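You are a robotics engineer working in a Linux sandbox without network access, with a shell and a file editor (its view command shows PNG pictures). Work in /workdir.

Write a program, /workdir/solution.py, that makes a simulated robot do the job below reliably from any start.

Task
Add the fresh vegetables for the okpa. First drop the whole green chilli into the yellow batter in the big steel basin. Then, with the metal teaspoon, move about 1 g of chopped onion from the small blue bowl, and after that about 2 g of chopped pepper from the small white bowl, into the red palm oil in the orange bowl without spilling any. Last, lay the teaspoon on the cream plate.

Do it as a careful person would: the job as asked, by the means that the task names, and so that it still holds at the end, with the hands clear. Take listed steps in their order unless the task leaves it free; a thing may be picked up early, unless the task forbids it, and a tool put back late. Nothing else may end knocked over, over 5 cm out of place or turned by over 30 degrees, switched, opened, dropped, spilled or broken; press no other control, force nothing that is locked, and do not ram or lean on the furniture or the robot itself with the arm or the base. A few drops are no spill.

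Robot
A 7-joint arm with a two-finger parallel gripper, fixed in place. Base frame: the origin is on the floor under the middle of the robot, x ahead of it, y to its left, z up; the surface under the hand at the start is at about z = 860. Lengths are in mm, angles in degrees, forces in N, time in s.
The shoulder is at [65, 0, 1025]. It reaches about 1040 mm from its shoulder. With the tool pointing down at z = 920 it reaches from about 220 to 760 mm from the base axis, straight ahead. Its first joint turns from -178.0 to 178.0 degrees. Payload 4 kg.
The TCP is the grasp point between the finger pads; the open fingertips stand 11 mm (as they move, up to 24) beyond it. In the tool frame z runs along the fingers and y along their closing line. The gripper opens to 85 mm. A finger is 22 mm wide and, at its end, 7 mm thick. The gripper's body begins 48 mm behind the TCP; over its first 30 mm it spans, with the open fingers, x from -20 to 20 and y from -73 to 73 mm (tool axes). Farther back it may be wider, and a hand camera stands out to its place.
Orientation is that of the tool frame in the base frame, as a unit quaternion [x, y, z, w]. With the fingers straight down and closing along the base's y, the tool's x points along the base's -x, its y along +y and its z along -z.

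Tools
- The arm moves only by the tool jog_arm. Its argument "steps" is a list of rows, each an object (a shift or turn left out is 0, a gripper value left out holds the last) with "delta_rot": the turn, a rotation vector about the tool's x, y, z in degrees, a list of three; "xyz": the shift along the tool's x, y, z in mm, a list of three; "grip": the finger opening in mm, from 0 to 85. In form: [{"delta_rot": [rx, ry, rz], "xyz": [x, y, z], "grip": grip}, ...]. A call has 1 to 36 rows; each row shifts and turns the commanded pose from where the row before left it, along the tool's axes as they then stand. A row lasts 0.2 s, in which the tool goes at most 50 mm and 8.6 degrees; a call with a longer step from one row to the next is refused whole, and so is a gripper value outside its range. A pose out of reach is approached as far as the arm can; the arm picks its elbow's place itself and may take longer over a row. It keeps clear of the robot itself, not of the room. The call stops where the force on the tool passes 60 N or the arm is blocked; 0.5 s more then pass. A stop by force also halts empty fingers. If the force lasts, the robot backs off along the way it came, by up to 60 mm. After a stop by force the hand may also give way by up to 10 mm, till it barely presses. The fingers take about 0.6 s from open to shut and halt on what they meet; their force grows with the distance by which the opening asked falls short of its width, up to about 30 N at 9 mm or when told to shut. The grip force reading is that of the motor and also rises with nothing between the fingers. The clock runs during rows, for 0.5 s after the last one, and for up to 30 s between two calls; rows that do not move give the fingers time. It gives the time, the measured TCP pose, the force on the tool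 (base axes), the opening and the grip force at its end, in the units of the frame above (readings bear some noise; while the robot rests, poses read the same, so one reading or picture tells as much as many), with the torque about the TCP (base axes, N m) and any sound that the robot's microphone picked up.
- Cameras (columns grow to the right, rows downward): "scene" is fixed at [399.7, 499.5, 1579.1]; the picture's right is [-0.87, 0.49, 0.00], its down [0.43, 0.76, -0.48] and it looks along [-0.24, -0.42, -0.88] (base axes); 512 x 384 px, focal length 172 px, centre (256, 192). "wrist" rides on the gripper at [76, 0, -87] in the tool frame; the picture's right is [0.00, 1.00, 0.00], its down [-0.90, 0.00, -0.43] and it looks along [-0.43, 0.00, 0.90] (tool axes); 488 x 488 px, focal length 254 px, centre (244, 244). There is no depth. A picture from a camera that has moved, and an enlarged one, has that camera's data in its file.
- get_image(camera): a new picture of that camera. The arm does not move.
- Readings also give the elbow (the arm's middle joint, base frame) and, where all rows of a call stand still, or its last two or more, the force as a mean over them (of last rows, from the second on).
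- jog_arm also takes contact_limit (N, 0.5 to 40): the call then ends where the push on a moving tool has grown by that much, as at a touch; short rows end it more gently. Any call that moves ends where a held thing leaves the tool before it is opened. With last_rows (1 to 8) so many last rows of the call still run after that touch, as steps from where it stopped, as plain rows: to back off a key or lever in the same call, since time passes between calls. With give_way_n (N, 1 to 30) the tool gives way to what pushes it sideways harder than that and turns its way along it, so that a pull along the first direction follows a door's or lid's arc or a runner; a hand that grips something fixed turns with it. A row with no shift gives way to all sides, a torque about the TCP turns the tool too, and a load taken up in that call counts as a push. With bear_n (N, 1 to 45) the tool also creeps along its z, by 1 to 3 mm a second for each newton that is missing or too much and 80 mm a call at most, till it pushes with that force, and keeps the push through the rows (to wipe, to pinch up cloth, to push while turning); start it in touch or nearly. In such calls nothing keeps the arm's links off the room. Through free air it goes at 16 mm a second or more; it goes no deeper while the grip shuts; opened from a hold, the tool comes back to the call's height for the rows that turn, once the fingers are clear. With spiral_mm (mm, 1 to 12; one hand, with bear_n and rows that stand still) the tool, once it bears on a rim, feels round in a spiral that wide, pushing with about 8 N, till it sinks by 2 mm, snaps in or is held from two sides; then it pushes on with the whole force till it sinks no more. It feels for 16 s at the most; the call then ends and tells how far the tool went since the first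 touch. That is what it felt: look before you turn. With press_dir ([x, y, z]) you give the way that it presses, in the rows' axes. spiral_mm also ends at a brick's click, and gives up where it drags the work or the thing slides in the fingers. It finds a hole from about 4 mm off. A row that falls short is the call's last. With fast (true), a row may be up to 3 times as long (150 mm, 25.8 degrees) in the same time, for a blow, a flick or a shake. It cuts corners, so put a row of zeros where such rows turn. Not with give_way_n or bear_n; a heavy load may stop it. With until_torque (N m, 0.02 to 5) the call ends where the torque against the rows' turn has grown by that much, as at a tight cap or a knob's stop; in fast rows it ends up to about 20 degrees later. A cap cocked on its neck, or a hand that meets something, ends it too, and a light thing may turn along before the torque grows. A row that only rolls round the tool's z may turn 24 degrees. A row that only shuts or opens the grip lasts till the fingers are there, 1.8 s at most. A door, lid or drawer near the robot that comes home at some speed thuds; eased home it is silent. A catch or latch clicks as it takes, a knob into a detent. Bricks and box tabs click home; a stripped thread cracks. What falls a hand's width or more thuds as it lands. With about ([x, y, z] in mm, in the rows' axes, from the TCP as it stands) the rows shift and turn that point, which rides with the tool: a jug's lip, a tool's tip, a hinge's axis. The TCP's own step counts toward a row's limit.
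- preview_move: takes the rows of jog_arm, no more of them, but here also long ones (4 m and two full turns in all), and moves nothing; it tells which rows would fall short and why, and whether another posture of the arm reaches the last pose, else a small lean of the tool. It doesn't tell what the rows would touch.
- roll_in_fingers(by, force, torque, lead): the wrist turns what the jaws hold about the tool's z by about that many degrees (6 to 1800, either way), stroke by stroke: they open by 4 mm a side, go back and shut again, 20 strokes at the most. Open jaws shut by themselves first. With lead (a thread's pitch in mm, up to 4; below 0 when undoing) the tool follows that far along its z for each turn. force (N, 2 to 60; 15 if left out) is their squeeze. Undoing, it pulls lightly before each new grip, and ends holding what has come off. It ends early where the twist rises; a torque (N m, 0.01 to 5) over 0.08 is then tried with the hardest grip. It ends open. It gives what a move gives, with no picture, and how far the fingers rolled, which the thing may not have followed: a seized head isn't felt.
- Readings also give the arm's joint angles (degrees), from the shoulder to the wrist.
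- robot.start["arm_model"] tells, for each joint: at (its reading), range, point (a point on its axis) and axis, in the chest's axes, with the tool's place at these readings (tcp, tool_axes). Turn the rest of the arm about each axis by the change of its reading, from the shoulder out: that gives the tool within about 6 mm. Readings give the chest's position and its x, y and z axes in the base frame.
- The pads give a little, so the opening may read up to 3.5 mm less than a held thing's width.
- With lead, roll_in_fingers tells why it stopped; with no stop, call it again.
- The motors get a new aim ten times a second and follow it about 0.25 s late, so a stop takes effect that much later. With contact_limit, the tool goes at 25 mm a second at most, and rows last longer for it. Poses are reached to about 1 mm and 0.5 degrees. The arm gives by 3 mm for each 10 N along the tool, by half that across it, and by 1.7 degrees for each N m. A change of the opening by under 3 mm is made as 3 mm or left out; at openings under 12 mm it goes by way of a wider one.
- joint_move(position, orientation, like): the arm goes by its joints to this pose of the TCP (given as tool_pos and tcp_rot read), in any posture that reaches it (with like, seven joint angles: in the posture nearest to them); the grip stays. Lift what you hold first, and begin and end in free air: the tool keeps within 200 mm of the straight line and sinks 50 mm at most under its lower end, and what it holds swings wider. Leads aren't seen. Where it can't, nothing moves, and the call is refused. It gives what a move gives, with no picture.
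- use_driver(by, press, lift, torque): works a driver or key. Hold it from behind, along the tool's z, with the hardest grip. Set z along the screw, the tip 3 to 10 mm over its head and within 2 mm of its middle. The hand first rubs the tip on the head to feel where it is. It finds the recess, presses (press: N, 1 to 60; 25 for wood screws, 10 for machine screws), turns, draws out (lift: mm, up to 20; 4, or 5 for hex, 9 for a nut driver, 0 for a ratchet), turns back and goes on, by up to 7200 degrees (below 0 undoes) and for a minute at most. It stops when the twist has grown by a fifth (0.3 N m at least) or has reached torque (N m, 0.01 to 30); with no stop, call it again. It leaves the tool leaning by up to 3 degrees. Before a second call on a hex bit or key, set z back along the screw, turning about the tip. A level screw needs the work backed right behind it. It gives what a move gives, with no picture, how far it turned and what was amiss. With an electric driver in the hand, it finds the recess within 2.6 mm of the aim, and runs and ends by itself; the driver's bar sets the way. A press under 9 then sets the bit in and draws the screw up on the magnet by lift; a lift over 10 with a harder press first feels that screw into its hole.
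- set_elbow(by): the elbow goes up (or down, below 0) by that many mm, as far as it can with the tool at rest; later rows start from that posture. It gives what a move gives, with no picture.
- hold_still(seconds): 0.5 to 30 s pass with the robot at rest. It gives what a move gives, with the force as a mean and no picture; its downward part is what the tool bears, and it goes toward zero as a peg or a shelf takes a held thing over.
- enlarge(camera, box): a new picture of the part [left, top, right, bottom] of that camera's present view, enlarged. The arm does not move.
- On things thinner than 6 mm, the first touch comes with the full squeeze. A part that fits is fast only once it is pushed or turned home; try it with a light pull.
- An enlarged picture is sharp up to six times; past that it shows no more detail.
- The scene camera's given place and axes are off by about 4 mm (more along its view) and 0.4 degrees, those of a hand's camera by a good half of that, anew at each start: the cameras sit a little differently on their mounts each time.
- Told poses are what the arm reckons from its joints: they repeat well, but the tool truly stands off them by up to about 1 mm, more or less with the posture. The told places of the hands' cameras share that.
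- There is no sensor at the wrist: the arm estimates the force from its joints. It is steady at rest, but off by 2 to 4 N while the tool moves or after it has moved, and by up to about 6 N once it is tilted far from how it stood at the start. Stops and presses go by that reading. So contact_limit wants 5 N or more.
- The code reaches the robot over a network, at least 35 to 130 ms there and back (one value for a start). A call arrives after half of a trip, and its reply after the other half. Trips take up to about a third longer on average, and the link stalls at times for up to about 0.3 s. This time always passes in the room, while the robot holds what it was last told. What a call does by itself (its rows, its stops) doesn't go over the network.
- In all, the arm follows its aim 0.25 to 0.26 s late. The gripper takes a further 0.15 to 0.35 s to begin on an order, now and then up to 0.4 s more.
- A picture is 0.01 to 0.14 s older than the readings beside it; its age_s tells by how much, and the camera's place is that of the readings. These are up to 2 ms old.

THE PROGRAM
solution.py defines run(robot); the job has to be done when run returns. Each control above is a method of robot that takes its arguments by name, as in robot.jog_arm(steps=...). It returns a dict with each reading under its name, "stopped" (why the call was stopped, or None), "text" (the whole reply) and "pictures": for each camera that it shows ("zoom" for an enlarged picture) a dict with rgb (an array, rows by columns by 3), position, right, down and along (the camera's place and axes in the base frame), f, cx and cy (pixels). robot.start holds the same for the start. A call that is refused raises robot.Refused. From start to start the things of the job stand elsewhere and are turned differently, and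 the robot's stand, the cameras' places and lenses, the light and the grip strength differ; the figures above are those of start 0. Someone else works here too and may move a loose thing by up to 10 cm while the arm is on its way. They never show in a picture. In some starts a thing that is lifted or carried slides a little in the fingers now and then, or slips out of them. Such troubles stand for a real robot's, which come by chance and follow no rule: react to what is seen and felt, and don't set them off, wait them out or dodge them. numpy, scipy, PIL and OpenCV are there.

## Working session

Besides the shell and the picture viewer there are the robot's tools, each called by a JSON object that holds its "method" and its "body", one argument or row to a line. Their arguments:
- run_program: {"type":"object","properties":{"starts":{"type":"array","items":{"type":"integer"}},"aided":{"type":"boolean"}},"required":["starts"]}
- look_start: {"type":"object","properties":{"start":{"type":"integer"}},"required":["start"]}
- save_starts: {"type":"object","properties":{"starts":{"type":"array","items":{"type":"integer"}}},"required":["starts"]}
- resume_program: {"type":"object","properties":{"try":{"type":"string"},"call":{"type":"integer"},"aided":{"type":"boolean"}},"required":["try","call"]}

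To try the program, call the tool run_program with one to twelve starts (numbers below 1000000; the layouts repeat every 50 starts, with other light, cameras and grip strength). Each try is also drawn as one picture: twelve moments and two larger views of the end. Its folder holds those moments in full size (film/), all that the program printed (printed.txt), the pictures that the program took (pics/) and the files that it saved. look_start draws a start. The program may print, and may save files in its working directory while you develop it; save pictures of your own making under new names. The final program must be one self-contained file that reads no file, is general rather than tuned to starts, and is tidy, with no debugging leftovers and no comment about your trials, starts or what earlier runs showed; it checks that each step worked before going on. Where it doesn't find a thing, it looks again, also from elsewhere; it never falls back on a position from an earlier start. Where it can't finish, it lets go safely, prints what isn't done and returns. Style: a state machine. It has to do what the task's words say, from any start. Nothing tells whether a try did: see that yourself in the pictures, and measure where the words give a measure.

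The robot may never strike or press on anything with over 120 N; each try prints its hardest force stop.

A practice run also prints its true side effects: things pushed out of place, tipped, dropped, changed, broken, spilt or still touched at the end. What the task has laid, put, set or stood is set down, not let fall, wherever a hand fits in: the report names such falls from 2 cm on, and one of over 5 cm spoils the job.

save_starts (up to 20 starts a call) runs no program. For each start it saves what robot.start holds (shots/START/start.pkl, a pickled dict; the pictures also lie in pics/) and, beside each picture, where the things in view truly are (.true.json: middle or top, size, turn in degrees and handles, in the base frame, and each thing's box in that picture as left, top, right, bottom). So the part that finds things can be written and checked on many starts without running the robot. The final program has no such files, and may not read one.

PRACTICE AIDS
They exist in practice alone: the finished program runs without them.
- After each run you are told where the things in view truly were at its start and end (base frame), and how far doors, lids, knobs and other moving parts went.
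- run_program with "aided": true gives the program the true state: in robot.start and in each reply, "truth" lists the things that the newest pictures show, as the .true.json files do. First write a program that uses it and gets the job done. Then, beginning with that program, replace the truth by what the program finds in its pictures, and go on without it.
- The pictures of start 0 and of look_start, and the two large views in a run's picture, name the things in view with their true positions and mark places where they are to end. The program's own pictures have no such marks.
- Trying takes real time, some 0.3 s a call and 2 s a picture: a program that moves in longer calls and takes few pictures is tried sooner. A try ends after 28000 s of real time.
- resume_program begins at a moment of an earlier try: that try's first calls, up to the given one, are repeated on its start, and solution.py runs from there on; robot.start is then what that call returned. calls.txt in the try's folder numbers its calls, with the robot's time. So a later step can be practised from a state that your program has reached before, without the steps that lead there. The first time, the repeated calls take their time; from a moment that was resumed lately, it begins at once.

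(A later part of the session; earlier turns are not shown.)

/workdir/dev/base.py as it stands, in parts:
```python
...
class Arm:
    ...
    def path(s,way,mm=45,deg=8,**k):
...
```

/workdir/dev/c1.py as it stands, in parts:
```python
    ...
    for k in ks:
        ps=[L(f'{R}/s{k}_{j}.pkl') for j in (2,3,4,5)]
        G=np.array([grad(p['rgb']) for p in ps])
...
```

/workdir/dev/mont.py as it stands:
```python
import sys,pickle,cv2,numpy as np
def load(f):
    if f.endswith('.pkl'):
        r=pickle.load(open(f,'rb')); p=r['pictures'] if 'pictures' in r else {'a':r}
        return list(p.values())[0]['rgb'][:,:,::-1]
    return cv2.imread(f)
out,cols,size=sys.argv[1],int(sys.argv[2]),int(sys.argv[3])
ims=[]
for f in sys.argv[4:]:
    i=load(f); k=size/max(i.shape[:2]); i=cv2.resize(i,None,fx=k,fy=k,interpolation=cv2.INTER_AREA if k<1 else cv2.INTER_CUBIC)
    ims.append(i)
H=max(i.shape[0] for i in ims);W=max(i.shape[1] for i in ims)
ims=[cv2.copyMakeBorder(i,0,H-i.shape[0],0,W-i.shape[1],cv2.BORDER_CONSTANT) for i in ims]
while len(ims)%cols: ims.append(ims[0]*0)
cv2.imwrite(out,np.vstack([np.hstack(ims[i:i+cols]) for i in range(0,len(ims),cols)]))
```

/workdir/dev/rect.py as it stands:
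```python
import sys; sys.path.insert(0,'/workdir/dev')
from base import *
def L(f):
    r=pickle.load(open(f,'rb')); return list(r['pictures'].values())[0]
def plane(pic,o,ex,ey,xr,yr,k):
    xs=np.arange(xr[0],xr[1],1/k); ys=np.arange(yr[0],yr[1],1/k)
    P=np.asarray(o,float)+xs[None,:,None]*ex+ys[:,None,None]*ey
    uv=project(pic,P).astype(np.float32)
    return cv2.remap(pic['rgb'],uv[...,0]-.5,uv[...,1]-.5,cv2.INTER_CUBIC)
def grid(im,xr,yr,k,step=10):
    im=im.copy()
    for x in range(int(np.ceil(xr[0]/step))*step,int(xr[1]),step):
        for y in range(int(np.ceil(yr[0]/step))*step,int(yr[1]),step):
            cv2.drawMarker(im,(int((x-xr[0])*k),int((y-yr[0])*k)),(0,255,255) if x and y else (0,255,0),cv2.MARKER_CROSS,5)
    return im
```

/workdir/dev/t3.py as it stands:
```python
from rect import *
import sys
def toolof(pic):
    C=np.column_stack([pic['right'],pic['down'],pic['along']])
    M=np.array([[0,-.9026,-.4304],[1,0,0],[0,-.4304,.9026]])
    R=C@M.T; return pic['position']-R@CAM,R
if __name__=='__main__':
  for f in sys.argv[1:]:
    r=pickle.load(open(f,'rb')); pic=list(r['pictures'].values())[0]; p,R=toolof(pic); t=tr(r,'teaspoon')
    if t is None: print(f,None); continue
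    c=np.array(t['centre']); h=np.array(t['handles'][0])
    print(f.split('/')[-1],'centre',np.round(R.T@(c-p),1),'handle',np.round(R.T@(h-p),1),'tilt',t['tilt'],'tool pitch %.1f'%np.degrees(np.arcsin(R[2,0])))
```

View /workdir/dev/m.png

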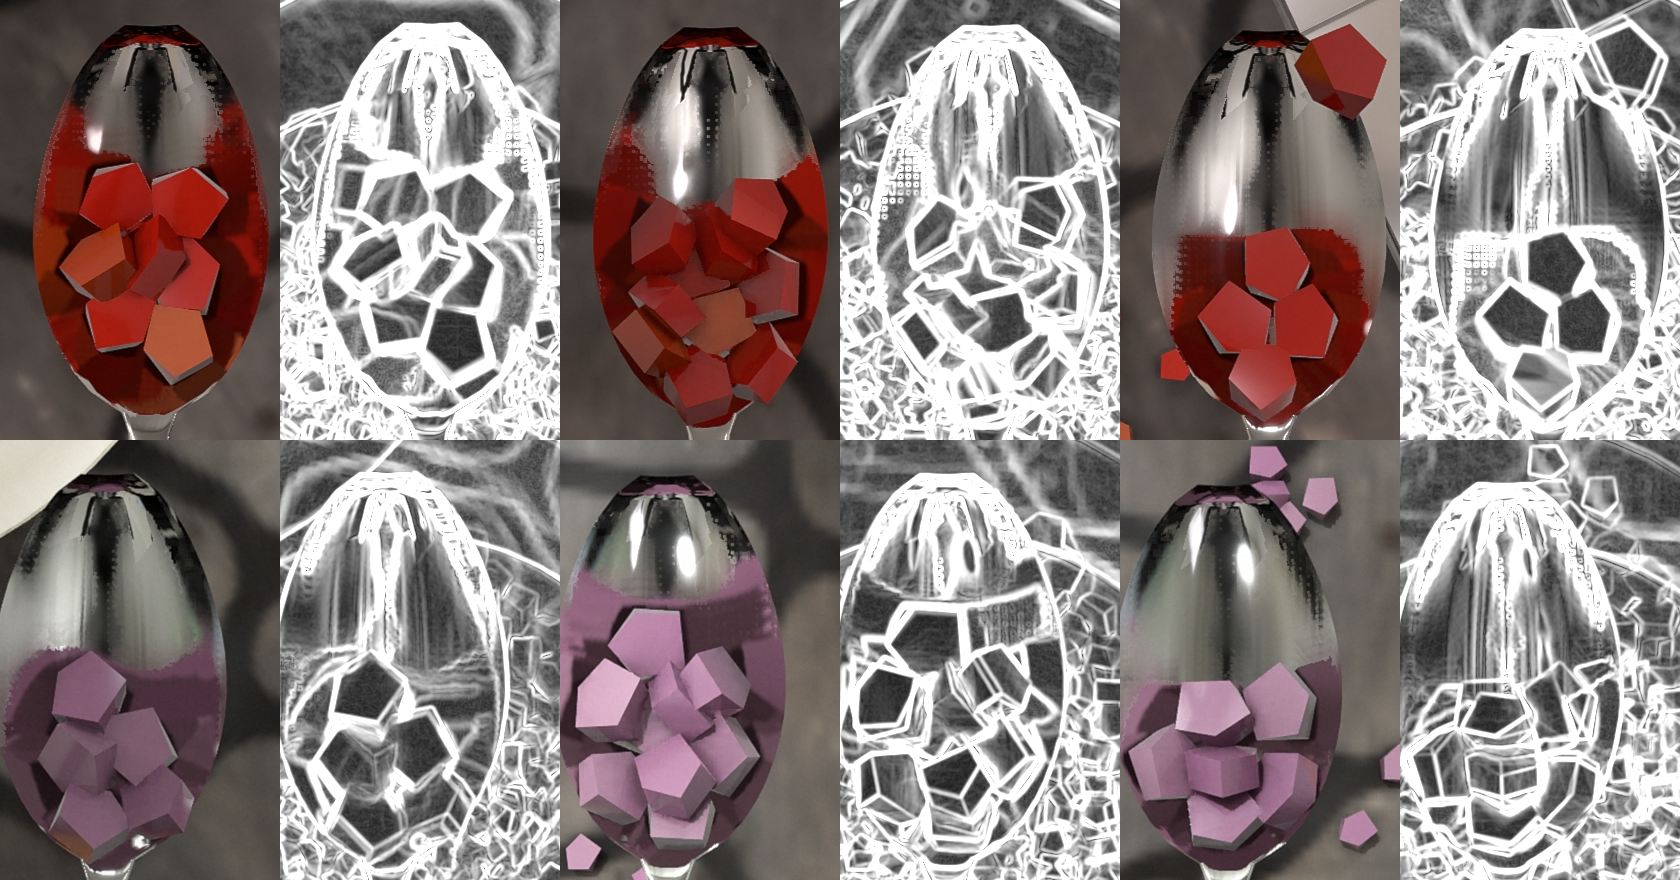

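View /workdir/dev/m2.png

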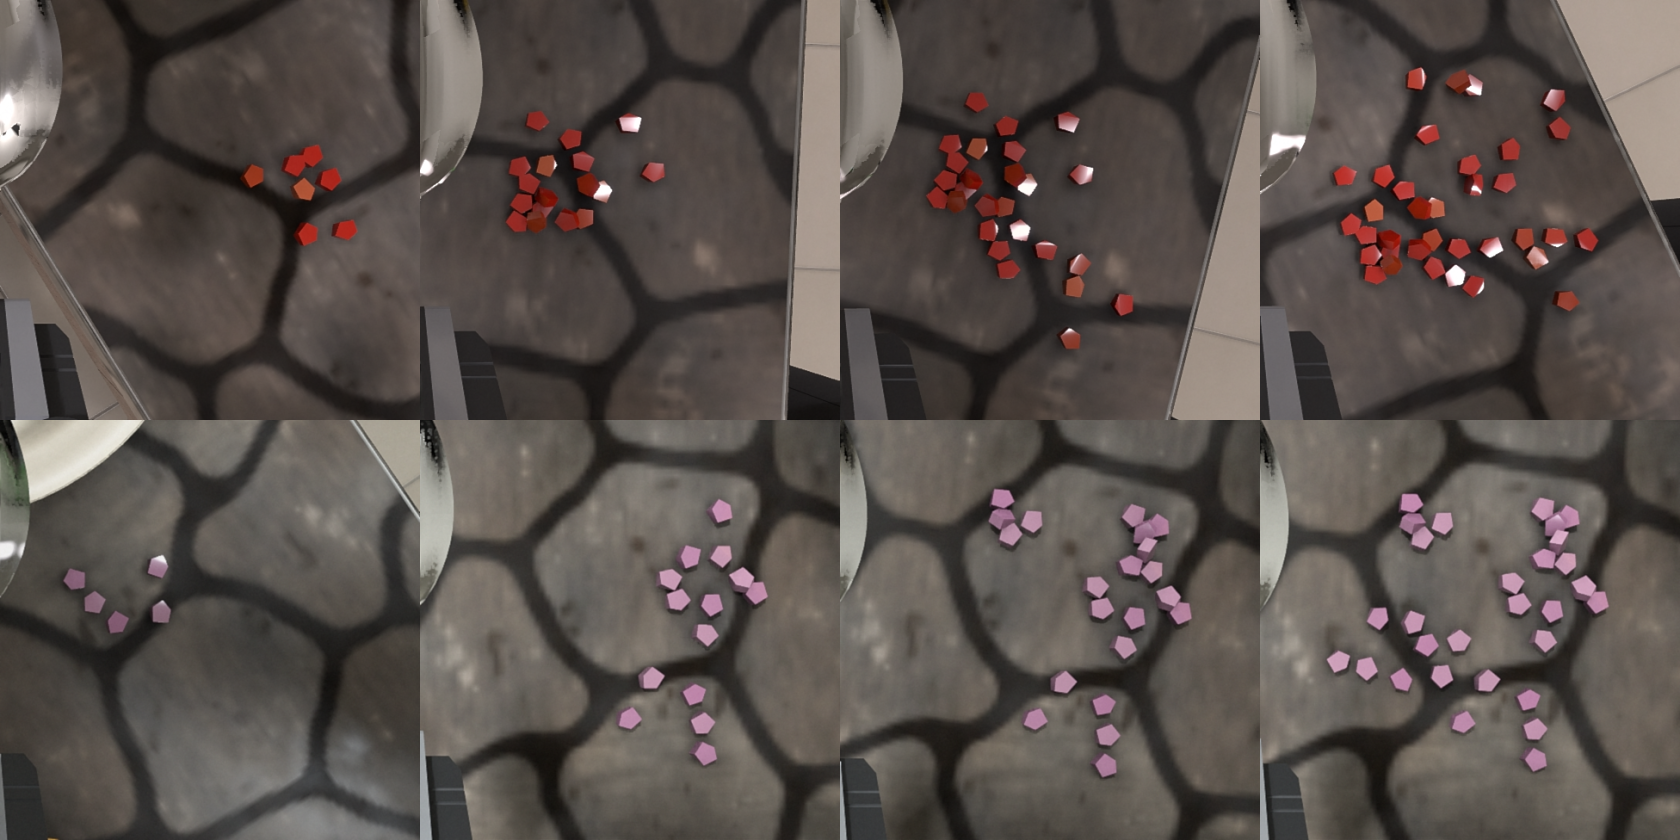

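```bash
cd /workdir; python dev/mont.py dev/m.png 7 240 runs/018_start2/s?_5.pkl runs/018_start2/d?.pkl runs/018_start3/s?_5.pkl runs/018_start3/d?.pkl; ls runs/017_start*/*.pkl | tr '\n' ' '; cat runs/018_start3/log.txt | head -30
```

```text
runs/017_start2/c0.pkl runs/017_start2/c1.pkl runs/017_start2/c2.pkl runs/017_start2/c3.pkl runs/017_start2/c4.pkl runs/017_start2/c5.pkl runs/017_start2/c6.pkl runs/017_start2/c7.pkl runs/017_start2/d0.pkl runs/017_start2/d1.pkl runs/017_start2/d2.pkl runs/017_start2/d3.pkl runs/017_start2/d4.pkl runs/017_start2/d5.pkl runs/017_start2/d6.pkl runs/017_start2/d7.pkl runs/017_start2/empty.pkl runs/017_start2/s0.pkl runs/017_start2/s1.pkl runs/017_start2/s2.pkl runs/017_start2/s3.pkl runs/017_start2/s4.pkl runs/017_start2/s5.pkl runs/017_start2/s6.pkl runs/017_start2/s7.pkl runs/017_start3/c0.pkl runs/017_start3/c1.pkl runs/017_start3/c2.pkl runs/017_start3/c3.pkl runs/017_start3/d0.pkl runs/017_start3/d1.pkl runs/017_start3/d2.pkl runs/017_start3/d3.pkl runs/017_start3/empty.pkl runs/017_start3/s0.pkl runs/017_start3/s1.pkl runs/017_start3/s2.pkl runs/017_start3/s3.pkl runs/017_start7/c0.pkl runs/017_start7/c1.pkl runs/017_start7/c2.pkl runs/017_start7/c3.pkl runs/017_start7/c4.pkl runs/017_start7/c5.pkl runs/017_start7/c6.pkl runs/017_start7/c7.pkl runs/017_start7/d0.pkl runs/017_start7/d1.pkl runs/017_start7/d2.pkl runs/017_start7/d3.pkl runs/017_start7/d4.pkl runs/017_start7/d5.pkl runs/017_start7/d6.pkl runs/017_start7/d7.pkl runs/017_start7/empty.pkl runs/017_start7/s0.pkl runs/017_start7/s1.pkl runs/017_start7/s2.pkl runs/017_start7/s3.pkl runs/017_start7/s4.pkl runs/017_start7/s5.pkl runs/017_start7/s6.pkl runs/017_start7/s7.pkl runs/017_start9/c0.pkl runs/017_start9/c1.pkl runs/017_start9/c2.pkl runs/017_start9/c3.pkl runs/017_start9/d0.pkl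 runs/017_start9/d1.pkl runs/017_start9/d2.pkl runs/017_start9/d3.pkl runs/017_start9/empty.pkl runs/017_start9/s0.pkl runs/017_start9/s1.pkl runs/017_start9/s2.pkl runs/017_start9/s3.pkl grip 18 18.1 0.0 [0.2, 0.1, -0.1]
t 4.1 go [522.  18. 916.] [-125.   12.    0.] err [ 0.5  0.5 -0.5] [-0.   0.2  0.1] F [0.3, 0.8, -0.1] J [10.7, 33.5, 4.2, 86.6, 7.3, 68.3, -135.1] w 18.1
t 4.9 go [522.  18. 891.] [-125.   12.    0.] err [-0.8 -0.8  0.6] [-0.  -0.2 -0. ] F [0.4, -1.3, 1.1] J [9.4, 34.9, 2.6, 89.0, 8.0, 64.3, -136.1] w 18.1
t 6.2 go [522.  18. 886.] [-125.   12.    0.] err [ 0.1 -0.4 -0.5] [-0.   0.2  0.1] F [0.2, -0.6, 0.3] J [9.8, 35.6, 2.8, 88.9, 8.2, 64.0, -136.5] w 18.1
grip 0 6.8 36.8 [1.8, -0.2, 0.2]
t 8.8 go [522.  18. 986.] [-125.   12.    0.] err [0.4 0.4 0.6] [ 0.  -0.1 -0.1] F [0.9, -0.2, -1.6] J [10.3, 29.4, 3.7, 79.5, 7.4, 79.4, -133.8] w 6.8
best -0.10471549266573003
t 14.6 go [232. 551. 959.] [-31. -38.   0.] err [-1.5 -0.9  0.5] [ 0.2 -0.2  0.3] F [0.1, -0.1, -1.4] J [30.4, 50.4, -47.9, 73.2, -3.6, 63.7, -93.4] w 6.8
t 20.4 go [212. 563. 958.] [-31.  24.   0.] err [ 0.7 -0.1 -1.2] [ 0.   0.2 -0.3] F [0.0, -0.6, -1.0] J [80.0, 50.9, -15.6, 50.3, 32.3, 93.8, -123.9] w 6.8
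t 22.2 go [212. 562. 969.] [-31.  44.   0.] err [0.  0.5 0.9] [-0.1 -0.1  0.3] F [0.2, -1.1, 0.4] J [90.5, 59.5, -7.3, 39.2, 42.4, 107.0, -123.1] w 6.8
t 23.3 go [211. 564. 985.] [-31.  30.   0.] err [-0.2 -0.2 -0.4] [0.3 0.  0. ] F [-0.9, -1.2, -0.8] J [83.5, 52.7, -14.8, 44.0, 36.8, 101.3, -123.0] w 6.8
t 28.8 go [211. 564. 980.] [-31.  20.   0.] err [-1.8  0.5 -0.4] [ 0.2  0.1 -0. ] F [0.4, -0.8, 0.3] J [77.6, 48.7, -18.6, 49.4, 30.9, 94.5, -122.5] w 6.8
best -0.16144757372620977
t 37.1 go [564.  69. 992.] [-79.  22.   0.] err [ 1.  -0.1 -1.5] [-0.1  0.   0.1] F [0.8, -0.5, -0.4] J [19.6, 31.6, -1.5, 78.1, 23.2, 75.5, -106.9] w 6.8
t 41.6 go [577.   6. 974.] [-79. -66.   0.] err [-0.  -0.3 -0.4] [-0.3 -0.5 -0.5] F [-0.5, 0.8, 0.2] J [-36.5, 61.1, -26.3, 59.8, -33.4, 98.2, -57.4] w 6.8
t 44.2 go [ 561.   88. 1010.] [-79.  12.   0.] err [-0.1 -0.6 -0.2] [-0.3  0.4 -0.2] F [0.6, 0.3, -0.8] J [12.8, 29.9, -7.5, 74.7, 16.3, 78.1, -102.4] w 6.8
t 45.3 go [ 632.   68. 1016.] [-79.  25.   0.] err [0.2 1.  0.1] [-0.   0.1  0.2] F [1.1, -0.6, -1.4] J [18.8, 40.1, -2.1, 59.0, 26.1, 85.7, -102.9] w 6.8
best -0.2429269118583088
t 55.1 go [293. 506. 961.] [139. -41.   0.] err [-1.1 -0.6  0.1] [ 0.1 -0.  -0.2] F [-0.2, 0.4, -0.1] J [76.1, 54.9, -18.6, 50.9, 46.1, 103.8, 48.5] w 6.8
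t 61.8 go [306. 495. 958.] [139.  24.   0.] err [-0.4 -0.4  1.3] [ 0.   0.1 -0.2] F [0.7, 0.3, -1.2] J [25.1, 44.8, -48.9, 76.4, 9.7, 64.6, 72.9] w 6.8
t 63.5 go [306. 495. 969.] [139.  44.   0.] err [ 0.3 -0.1 -0.4] [-0.2 -0.   0.5] F [0.2, 0.7, -0.7] J [12.4, 54.1, -59.5, 78.4, 0.6, 61.4, 83.7] w 6.8
t 64.5 go [308. 494. 983.] [139.  30.   0.] err [0.7 0.8 0.7] [-0.  -0.  -0.1] F [0.2, 0.5, -1.3] J [20.6, 46.0, -53.4, 74.8, 6.6, 66.4, 75.5] w 6.8
t 70.2 go [307. 494. 979.] [139.  20.   0.] err [ 1.  -0.3 -0.1] [-0.3  0.1  0.2] F [0.6, 1.2, -0.9] J [28.0, 43.0, -48.1, 73.0, 12.0, 69.3, 69.8] w 6.8
best -0.016268444479316222
t 78.1 go [606.  -8. 992.] [134.  22.   0.] err [1.3 1.5 0.4] [-0.1  0.   0.3] F [0.9, 0.2, -1.3] J [-21.5, 55.5, -45.1, 42.4, 17.9, 104.7, 124.5] w 6.8
t 82.6 go [561.  38. 974.] [134. -66.   0.] err [-0.2  0.8  0. ] [-0.8  0.  -1. ] F [1.4, -1.7, -0.7] J [24.2, 35.8, -19.7, 116.5, 86.9, 77.2, 30.4] w 6.8
t 85.5 go [ 619.  -23. 1010.] [134.  12.   0.] err [ 0.9 -0.9  0.6] [ 0.1 -0.  -0.3] F [-0.4, 0.4, -0.5] J [-21.2, 49.7, -42.3, 46.8, 20.9, 98.5, 125.0] w 6.8
t 86.9 go [ 499.  -91. 1016.] [134.  25.   0.] err [-0.7  1.3  0.4] [-0.1  0.2  0.1] F [0.9, -0.6, -0.9] J [-40.2, 44.3, -46.3, 63.6, 12.4, 100.9, 132.9] w 6.8
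best -0.40966945604634936
t 96.3 go [229. 528. 959.] [  9. -37.   0.] err [ 1.  -0.2 -3.1] [-0.4 -0.1 -0.5] F [0.8, 1.5, -0.6] J [49.0, 59.5, -27.9, 42.2, -7.9, 102.4, -59.8] w 6.8
```

View /workdir/dev/m.png

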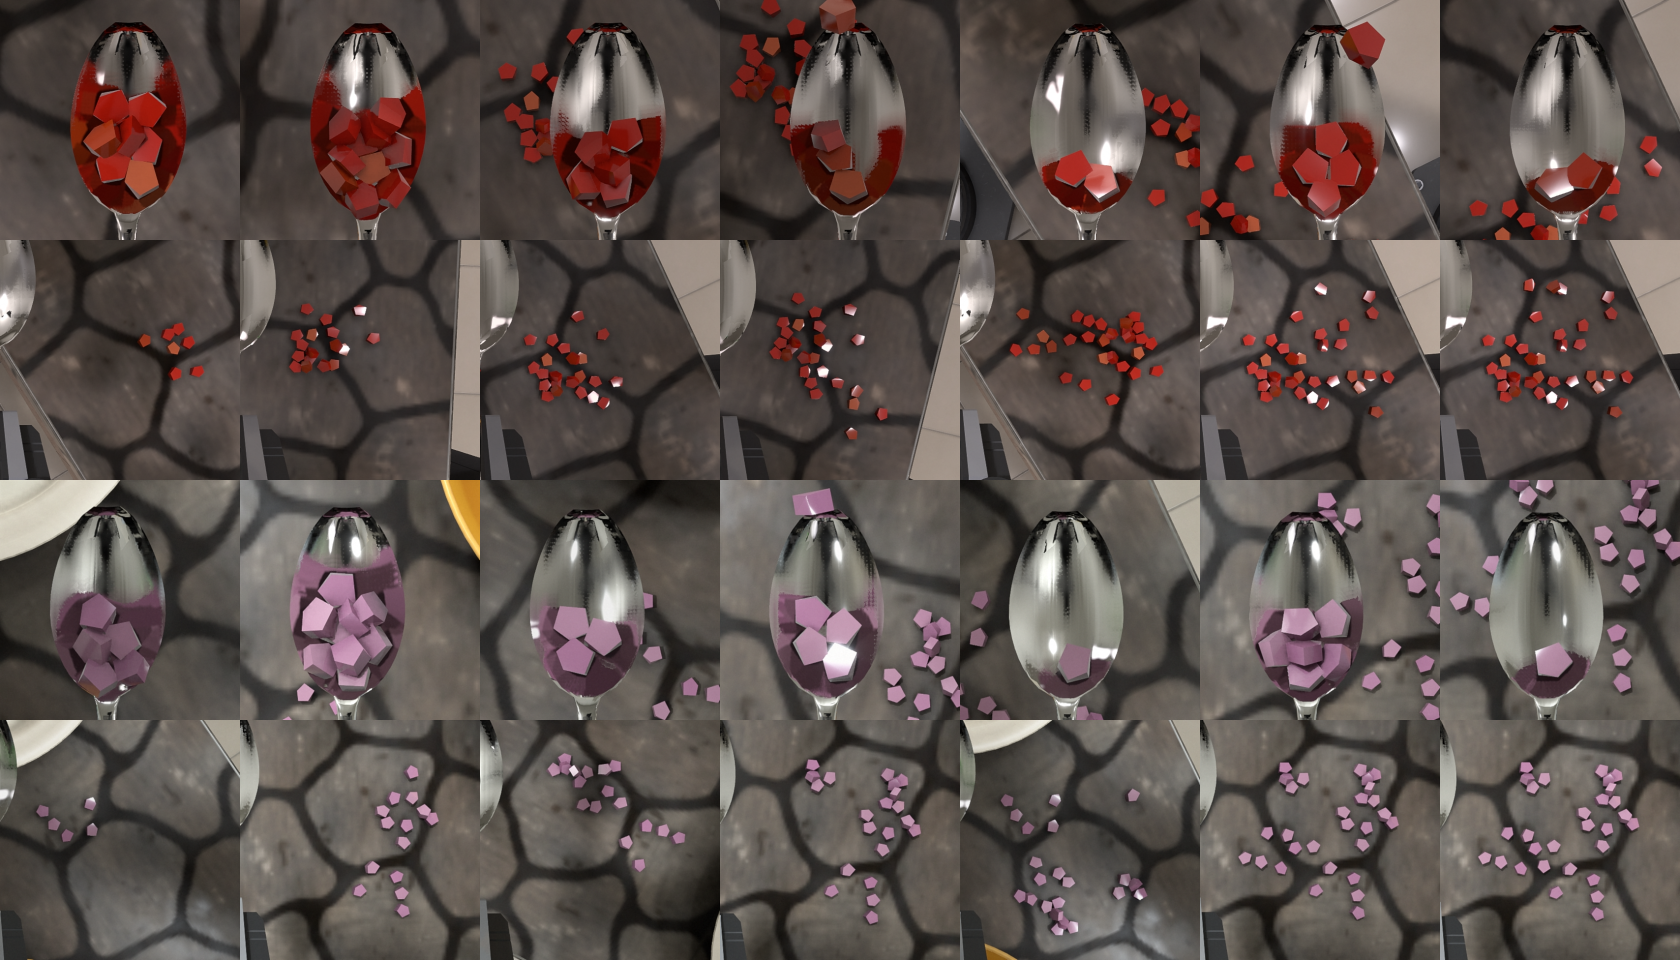

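```bash
cd /workdir; cat > dev/cnt.py <<'E'
import sys,time; sys.path.insert(0,'/workdir/dev')
from rect import *
from t3 import toolof
from scipy.spatial.transform import Rotation
K=5.; ND=24
def face_on(pic,centre):
    ez=centre-pic['position']; ez/=np.linalg.norm(ez)
    ex=pic['right']-ez*(ez@pic['right']); ex/=np.linalg.norm(ex)
    return plane(pic,centre,ex,np.cross(ez,ex),(-25,25),(-34,32),K)
def kernel(d,length=1.3,sig=.17):
    a=np.pi*d/ND; y,x=np.mgrid[-10:11,-10:11]/K
    t=x*np.cos(a)+y*np.sin(a); n=-x*np.sin(a)+y*np.cos(a)
    k=n*np.exp(-n*n/2/sig**2-(t/length)**4); return (2*k/np.abs(k).sum()).astype(np.float32)
def edges(views,E0=.05):
    out=[]
    xs=[np.sqrt(v.astype(np.float32)+4) for v in views]
    xs=[x/cv2.GaussianBlur(x.max(-1),(0,0),2*K)[...,None] for x in xs]
    for d in range(ND):
        k=kernel(d); out.append(np.sqrt(np.mean([(cv2.filter2D(x,-1,k)**2).sum(-1) for x in xs],0)))
    e=np.array(out); top=e.max(0)
    res=[]
    for d in range(ND):
        a=np.pi*d/ND; side=[cv2.warpAffine(e[d],np.float32([[1,0,-s*np.sin(a)],[0,1,s*np.cos(a)]]),e[d].shape[::-1]) for s in (-.45*K,.45*K)]
        r=np.maximum(e[d]-.5*(side[0]+side[1])-.8*(top-e[d]),0)
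        res.append(cv2.dilate(r/(r+E0),cv2.getStructuringElement(cv2.MORPH_CROSS,(3,3))))
    return np.array(res)
def templates(R0,H):
    a=np.radians(72*np.arange(5)); ring=R0*np.c_[np.cos(a),np.sin(a)]
    V=np.vstack([np.c_[ring,[-H/2]*5],np.c_[ring,[H/2]*5]])
    N=np.vstack([np.c_[np.cos(a+np.pi/5),np.sin(a+np.pi/5),np.zeros(5)],[0,0,-1],[0,0,1]])
    E=[(i,(i+1)%5,i,5) for i in range(5)]+[(5+i,5+(i+1)%5,i,6) for i in range(5)]+[(i,5+i,i,(i-1)%5) for i in range(5)]
    out=[]
    for tilt in (0,12,24,36,48,60,72,84):
        for spin in ([0] if tilt==0 else np.arange(0,72,24 if tilt<20 else 14.4)):
            for roll in np.arange(0,72 if tilt==0 else 360,8 if tilt==0 else 10):
                R=Rotation.from_euler('zxz',[spin,tilt,roll-spin],degrees=True).as_matrix()
                v=(V@R.T)[:,:2]*K; front=-(N@R.T)[:,2]; S=[]
                for i,j,f,g in E:
                    if max(front[f],front[g])<.12: continue
                    d=v[j]-v[i]; l=np.hypot(*d)/K
                    if l<1.6: continue
                    b=int(round(np.arctan2(d[1],d[0])/np.pi*ND))%ND
                    ts=(.5,) if l<3.6 else (.27,.73)
                    S+=[(b,*np.rint(v[i]+d*t).astype(int),l/len(ts)) for t in ts]
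                out.append((np.array(S),cv2.convexHull(np.rint(v).astype(np.int32))))
    return out
if __name__=='__main__':
    rows=[]
    for R,ks in (('runs/018_start2',(0,1,5)),('runs/018_start3',(0,1,5))):
        out=[]
        for k in ks:
            ps=[L(f'{R}/s{k}_{j}.pkl') for j in (2,3,4,5)]
            vs=[]
            for p in ps:
                d=p['along']+p['down']*(235-p['cy'])/p['f']; vs.append(face_on(p,p['position']+d/np.linalg.norm(d)*122))
            e=edges(vs)
            out+=[vs[-1][...,::-1],cv2.cvtColor((e.max(0)*255).astype(np.uint8),cv2.COLOR_GRAY2BGR)]
        rows.append(np.hstack(out))
    cv2.imwrite('dev/m.png',np.vstack(rows)); print(len(templates(4.6,4.3)))
E
python dev/cnt.py; python dev/t3.py runs/018_start3/empty.pkl runs/018_start2/empty.pkl
```

```text
1197
empty.pkl centre [ 8.   1.8 21.5] handle [-10.9   2.   17.4] tilt 0 tool pitch 12.3
empty.pkl centre [ 8.1 -1.7 21.7] handle [-10.9  -1.8  17.7] tilt 0 tool pitch 11.8
```

View /workdir/dev/m.png

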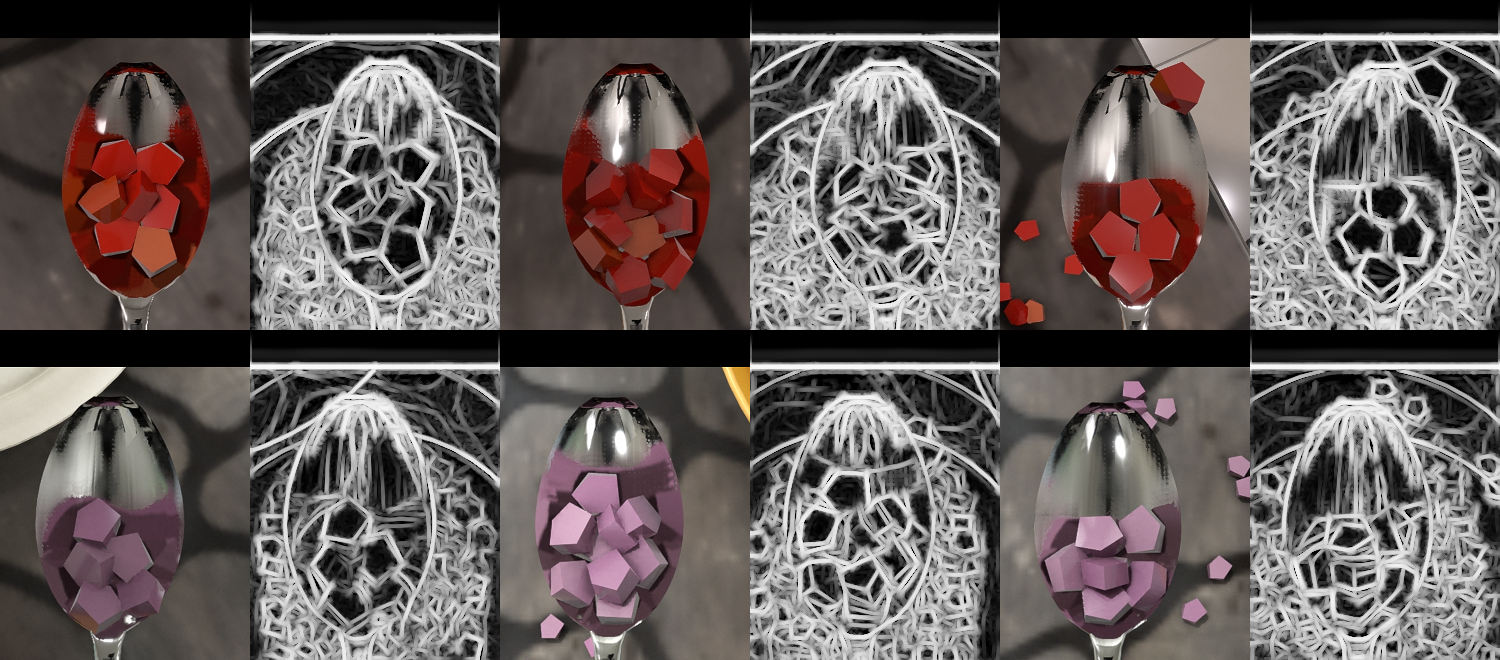

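```bash
cd /workdir; cat > dev/c2.py <<'E'
from cnt import *
LAB={'runs/018_start2':[7,10,6,4,2,5,2],'runs/018_start3':[5,8,3,5,1,6,1]}
def views(R,k,js):
    vs=[]
    for j in js:
        p=L(f'{R}/s{k}_{j}.pkl'); d=p['along']+p['down']*(235-p['cy'])/p['f']+p['right']*((258 if '2' in R[-1] else 222)-p['cx'])/p['f']; vs.append(face_on(p,p['position']+d/np.linalg.norm(d)*122))
    return vs
def greedy(vs,T,bias=.4,thr=2.,E0=.08):
    e=edges(vs,E0); H,W=e.shape[1:]; M=30
    f=np.array([cv2.GaussianBlur(v.astype(np.float32),(0,0),1) for v in vs]); sat=((f.max(-1)-f.min(-1))/(f.max(-1)+10))
    sat=np.sort(sat,0)[-2]
    col=np.clip((sat-.12)/.08,0,1).astype(np.float32)
    y,x=np.mgrid[:H,:W]/K; x-=25; y-=34
    ok=((x/16)**2+(y/25)**2<1)
    inner=cv2.blur(col,(25,25)); busy=cv2.blur(e.max(0),(9,9))
    base=np.where(ok,-40*np.maximum(.9-inner,0),-99)[M:-M:2,M:-M:2].astype(np.float32)
    ev=e-bias-.25*(cv2.blur(e.mean(0),(15,15)))
    found=[]; hid=np.zeros((H,W),np.uint8)
    for it in range(16):
        E=np.where(cv2.dilate(hid,np.ones((3,3)))>0,-.03,ev).astype(np.float32)
        P=[[np.ascontiguousarray(E[:,a::2,b::2]) for b in (0,1)] for a in (0,1)]
        best=(-1e9,); h,w=base.shape
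        for ti,(S,hull) in enumerate(T):
            s=base.copy()
            for b,dx,dy,l in S:
                X,Y=int(dx)+M,int(dy)+M
                s=cv2.scaleAdd(P[Y%2][X%2][int(b),Y//2:Y//2+h,X//2:X//2+w],l,s)
            _,m,_,loc=cv2.minMaxLoc(s)
            if m>best[0]: best=(m,ti,loc)
        if best[0]<thr: break
        c=np.array(best[2])*2+M; found.append((best[0],best[1],c))
        cv2.fillConvexPoly(hid,T[best[1]][1]+c.astype(np.int32),1)
        base[np.hypot(x-x[0,c[0]],y-y[c[1],0])[M:-M:2,M:-M:2]<4.2]=-99
    return found
def draw(v,found,T):
    im=np.ascontiguousarray(v[...,::-1]); im=np.clip(im*1.3,0,255).astype(np.uint8)
    for s,ti,c in found:
        cv2.polylines(im,[T[ti][1]+c.astype(np.int32)],True,(0,255,0),1); cv2.putText(im,'%d'%s,(c[0]-8,c[1]+5),0,.45,(255,255,0),1)
    return im
if __name__=='__main__':
    rows=[]
    for R,(R0,Hh) in zip(LAB,((4.5,3.8),(4.75,4.3))):
        T=templates(R0,Hh); out=[]
        for k,n in enumerate(LAB[R]):
            vs=views(R,k,(2,3,4,5)); t=time.time(); f=greedy(vs,T); print(n,[round(x[0],1) for x in f],round(time.time()-t,1))
            out.append(draw(vs[-1],f,T))
        rows.append(np.hstack(out))
    cv2.imwrite('dev/m.png',np.vstack(rows))
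E
python dev/c2.py
```

```text
7 [5.6, 4.4, 2.3, 2.2, 2.6, 3.6] 1.8
10 [7.1, 5.0, 3.7, 2.8, 2.8, 3.4, 2.4, 3.3, 3.5, 2.4, 2.2, 2.2, 2.1] 2.3
6 [8.1, 2.3, 2.6, 2.8, 2.3, 2.3] 1.8
4 [4.1, 3.5, 3.2, 2.7, 3.6, 2.4, 3.2, 2.4, 2.4, 2.2] 2.1
2 [7.6, 5.3, 3.2, 2.8, 4.1, 2.2] 1.9
5 [7.2, 4.6, 3.8, 3.7, 3.0, 2.8, 2.6, 4.0, 2.6, 2.5, 2.7, 2.4] 2.6
2 [3.7, 2.4, 2.2, 2.8, 3.0, 2.6] 1.9
5 [3.2, 3.8, 3.1] 1.7
8 [6.0, 5.0, 4.9, 4.4, 7.6, 4.8, 2.7, 2.7, 2.2] 2.2
3 [9.6, 6.1, 5.8] 1.7
5 [7.4, 6.4, 6.1, 4.5, 4.0] 1.9
1 [5.4, 3.7] 1.6
6 [4.9, 4.6, 4.1, 4.3, 3.8, 2.9, 2.7, 2.4, 2.0] 2.3
1 [5.9, 3.1, 2.5] 1.6
```

View /workdir/dev/m.png

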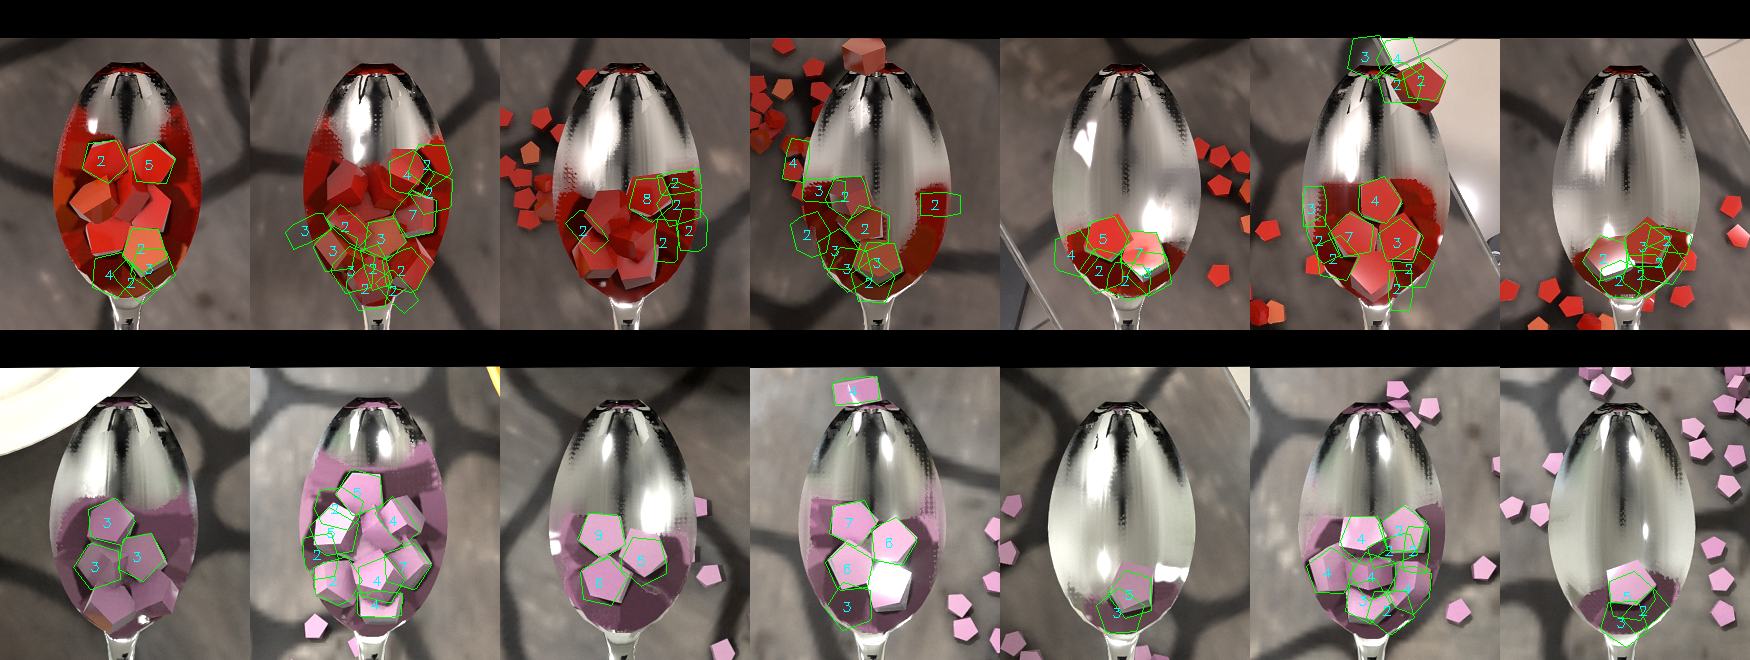

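```bash
cd /workdir; cat > dev/c3.py <<'E'
from c2 import *
rows=[]
for R in LAB:
    a=[];b=[]
    for k,n in enumerate(LAB[R]):
        vs=np.array([cv2.GaussianBlur(v.astype(np.float32),(0,0),1) for v in views(R,k,(1,2,3,4,5))])
        m=vs.mean(0)
        lum=m[...,1]+m[...,2]; 
        sat=(m.max(-1)-m.min(-1))/(m.max(-1)+10)
        reg=(sat>.2); reg[:120]=0; reg[:,:70]=0; reg[:,180:]=0; reg[290:]=0
        a.append(np.clip(m*1.4,0,255).astype(np.uint8)[40:310,10:240,::-1]); b.append(cv2.applyColorMap(np.clip(lum/np.percentile(lum[reg],85)*200,0,255).astype(np.uint8),cv2.COLORMAP_JET)[40:310,10:240])
    rows+=[np.hstack(a),np.hstack(b)]
cv2.imwrite('dev/m.png',np.vstack(rows))
E
python dev/c3.py
```

```text
(no output)
```

View /workdir/dev/m.png

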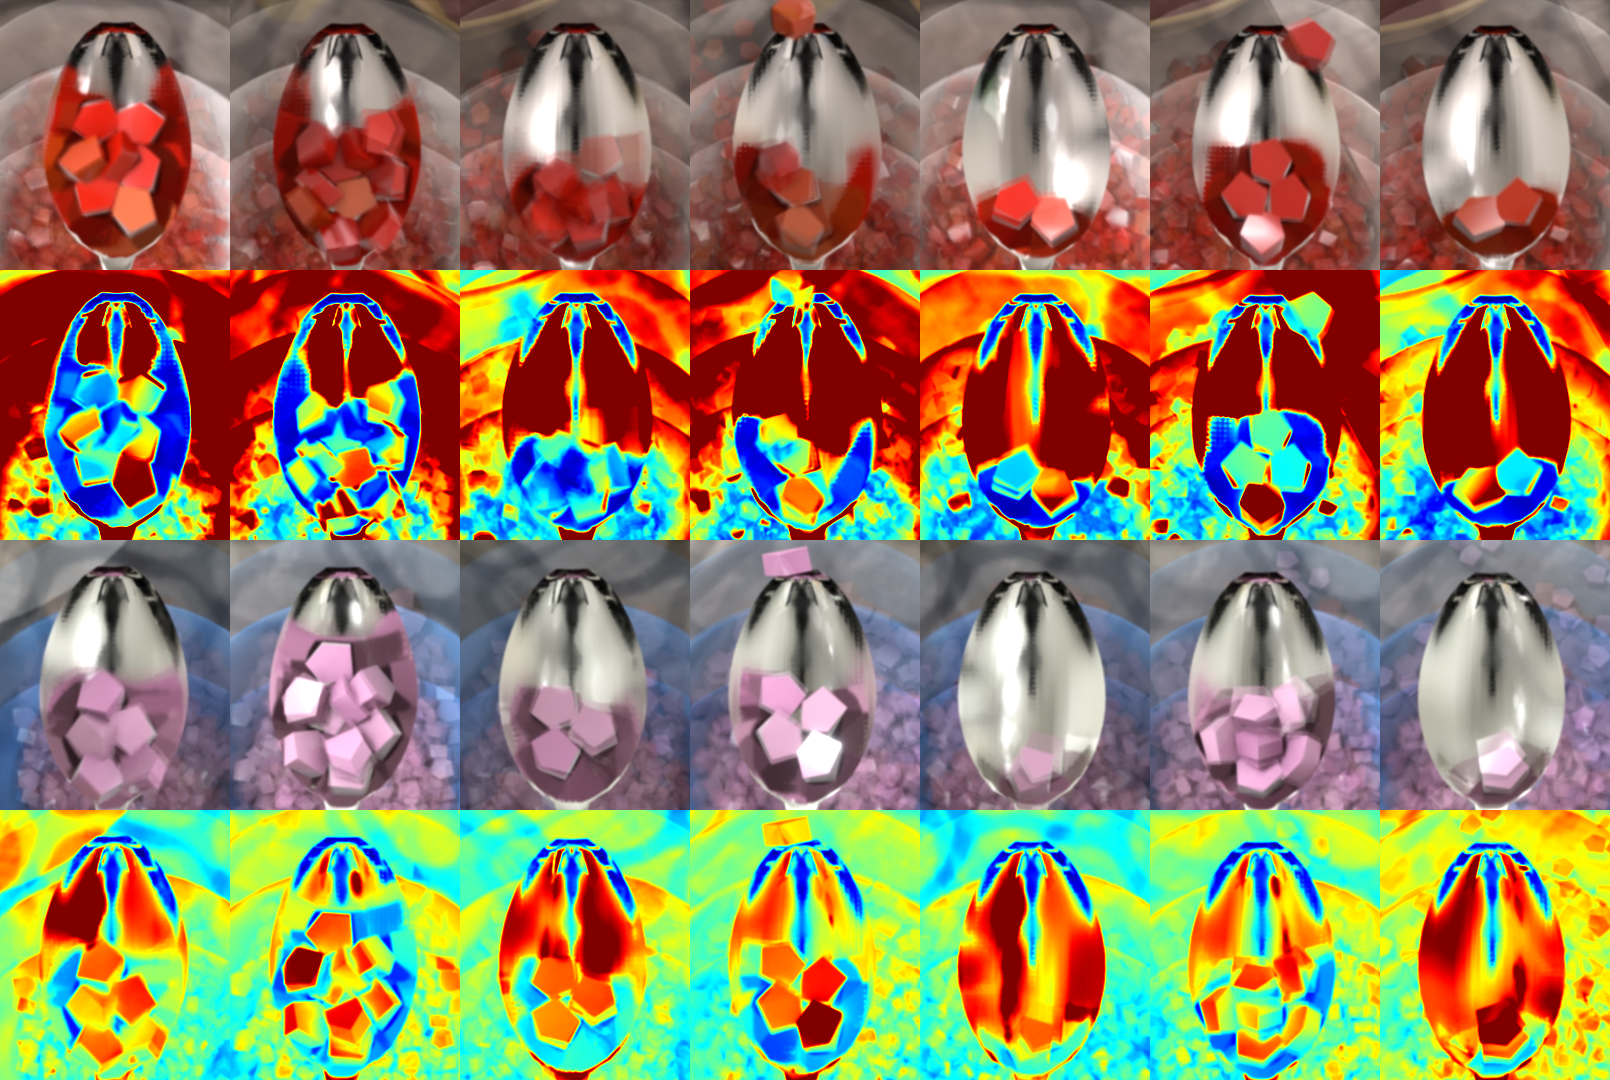

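```bash
cd /workdir; for d in runs/013_start0 runs/014_start0 runs/014_start1 runs/014_start4 runs/014_start6 runs/015_start0 runs/016_start2; do echo $d $(ls $d/*.pkl | xargs -n1 basename | tr '\n' ' '); done; python dev/t3.py runs/014_start4/*.pkl runs/014_start1/*.pkl | cut -c1-120; python dev/mont.py dev/m.png 4 420 $(ls runs/014_start4/*.pkl | head -8)
```

```text
runs/013_start0
runs/014_start0
runs/014_start1
runs/014_start4
runs/014_start6
runs/015_start0 b1.pkl b1_z.pkl o1.pkl o1_z.pkl o2.pkl o2_z.pkl p1.pkl p1_z.pkl p2.pkl p2_z.pkl w1.pkl w1_z.pkl
runs/016_start2 c0.pkl c1.pkl c2.pkl c3.pkl c4.pkl c5.pkl c6.pkl c7.pkl d0.pkl d1.pkl d2.pkl d3.pkl d4.pkl d5.pkl d6.pkl d7.pkl empty.pkl s0.pkl s1.pkl s2.pkl s3.pkl s4.pkl s5.pkl s6.pkl s7.pklls: cannot access 'runs/013_start0/*.pkl': No such file or directory
basename: missing operand
Try 'basename --help' for more information.
ls: cannot access 'runs/014_start0/*.pkl': No such file or directory
basename: missing operand
Try 'basename --help' for more information.
ls: cannot access 'runs/014_start1/*.pkl': No such file or directory
basename: missing operand
Try 'basename --help' for more information.
ls: cannot access 'runs/014_start4/*.pkl': No such file or directory
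basename: missing operand
Try 'basename --help' for more information.
ls: cannot access 'runs/014_start6/*.pkl': No such file or directory
basename: missing operand
Try 'basename --help' for more information.
Traceback (most recent call last):
  File "/workdir/dev/t3.py", line 9, in <module>
    r=pickle.load(open(f,'rb')); pic=list(r['pictures'].values())[0]; p,R=toolof(pic); t=tr(r,'teaspoon')
                  ~~~~^^^^^^^^
FileNotFoundError: [Errno 2] No such file or directory: 'runs/014_start4/*.pkl'
ls: cannot access 'runs/014_start4/*.pkl': No such file or directory
Traceback (most recent call last):
  File "/workdir/dev/mont.py", line 12, in <module>
    H=max(i.shape[0] for i in ims);W=max(i.shape[1] for i in ims)
ValueError: max() iterable argument is empty
```

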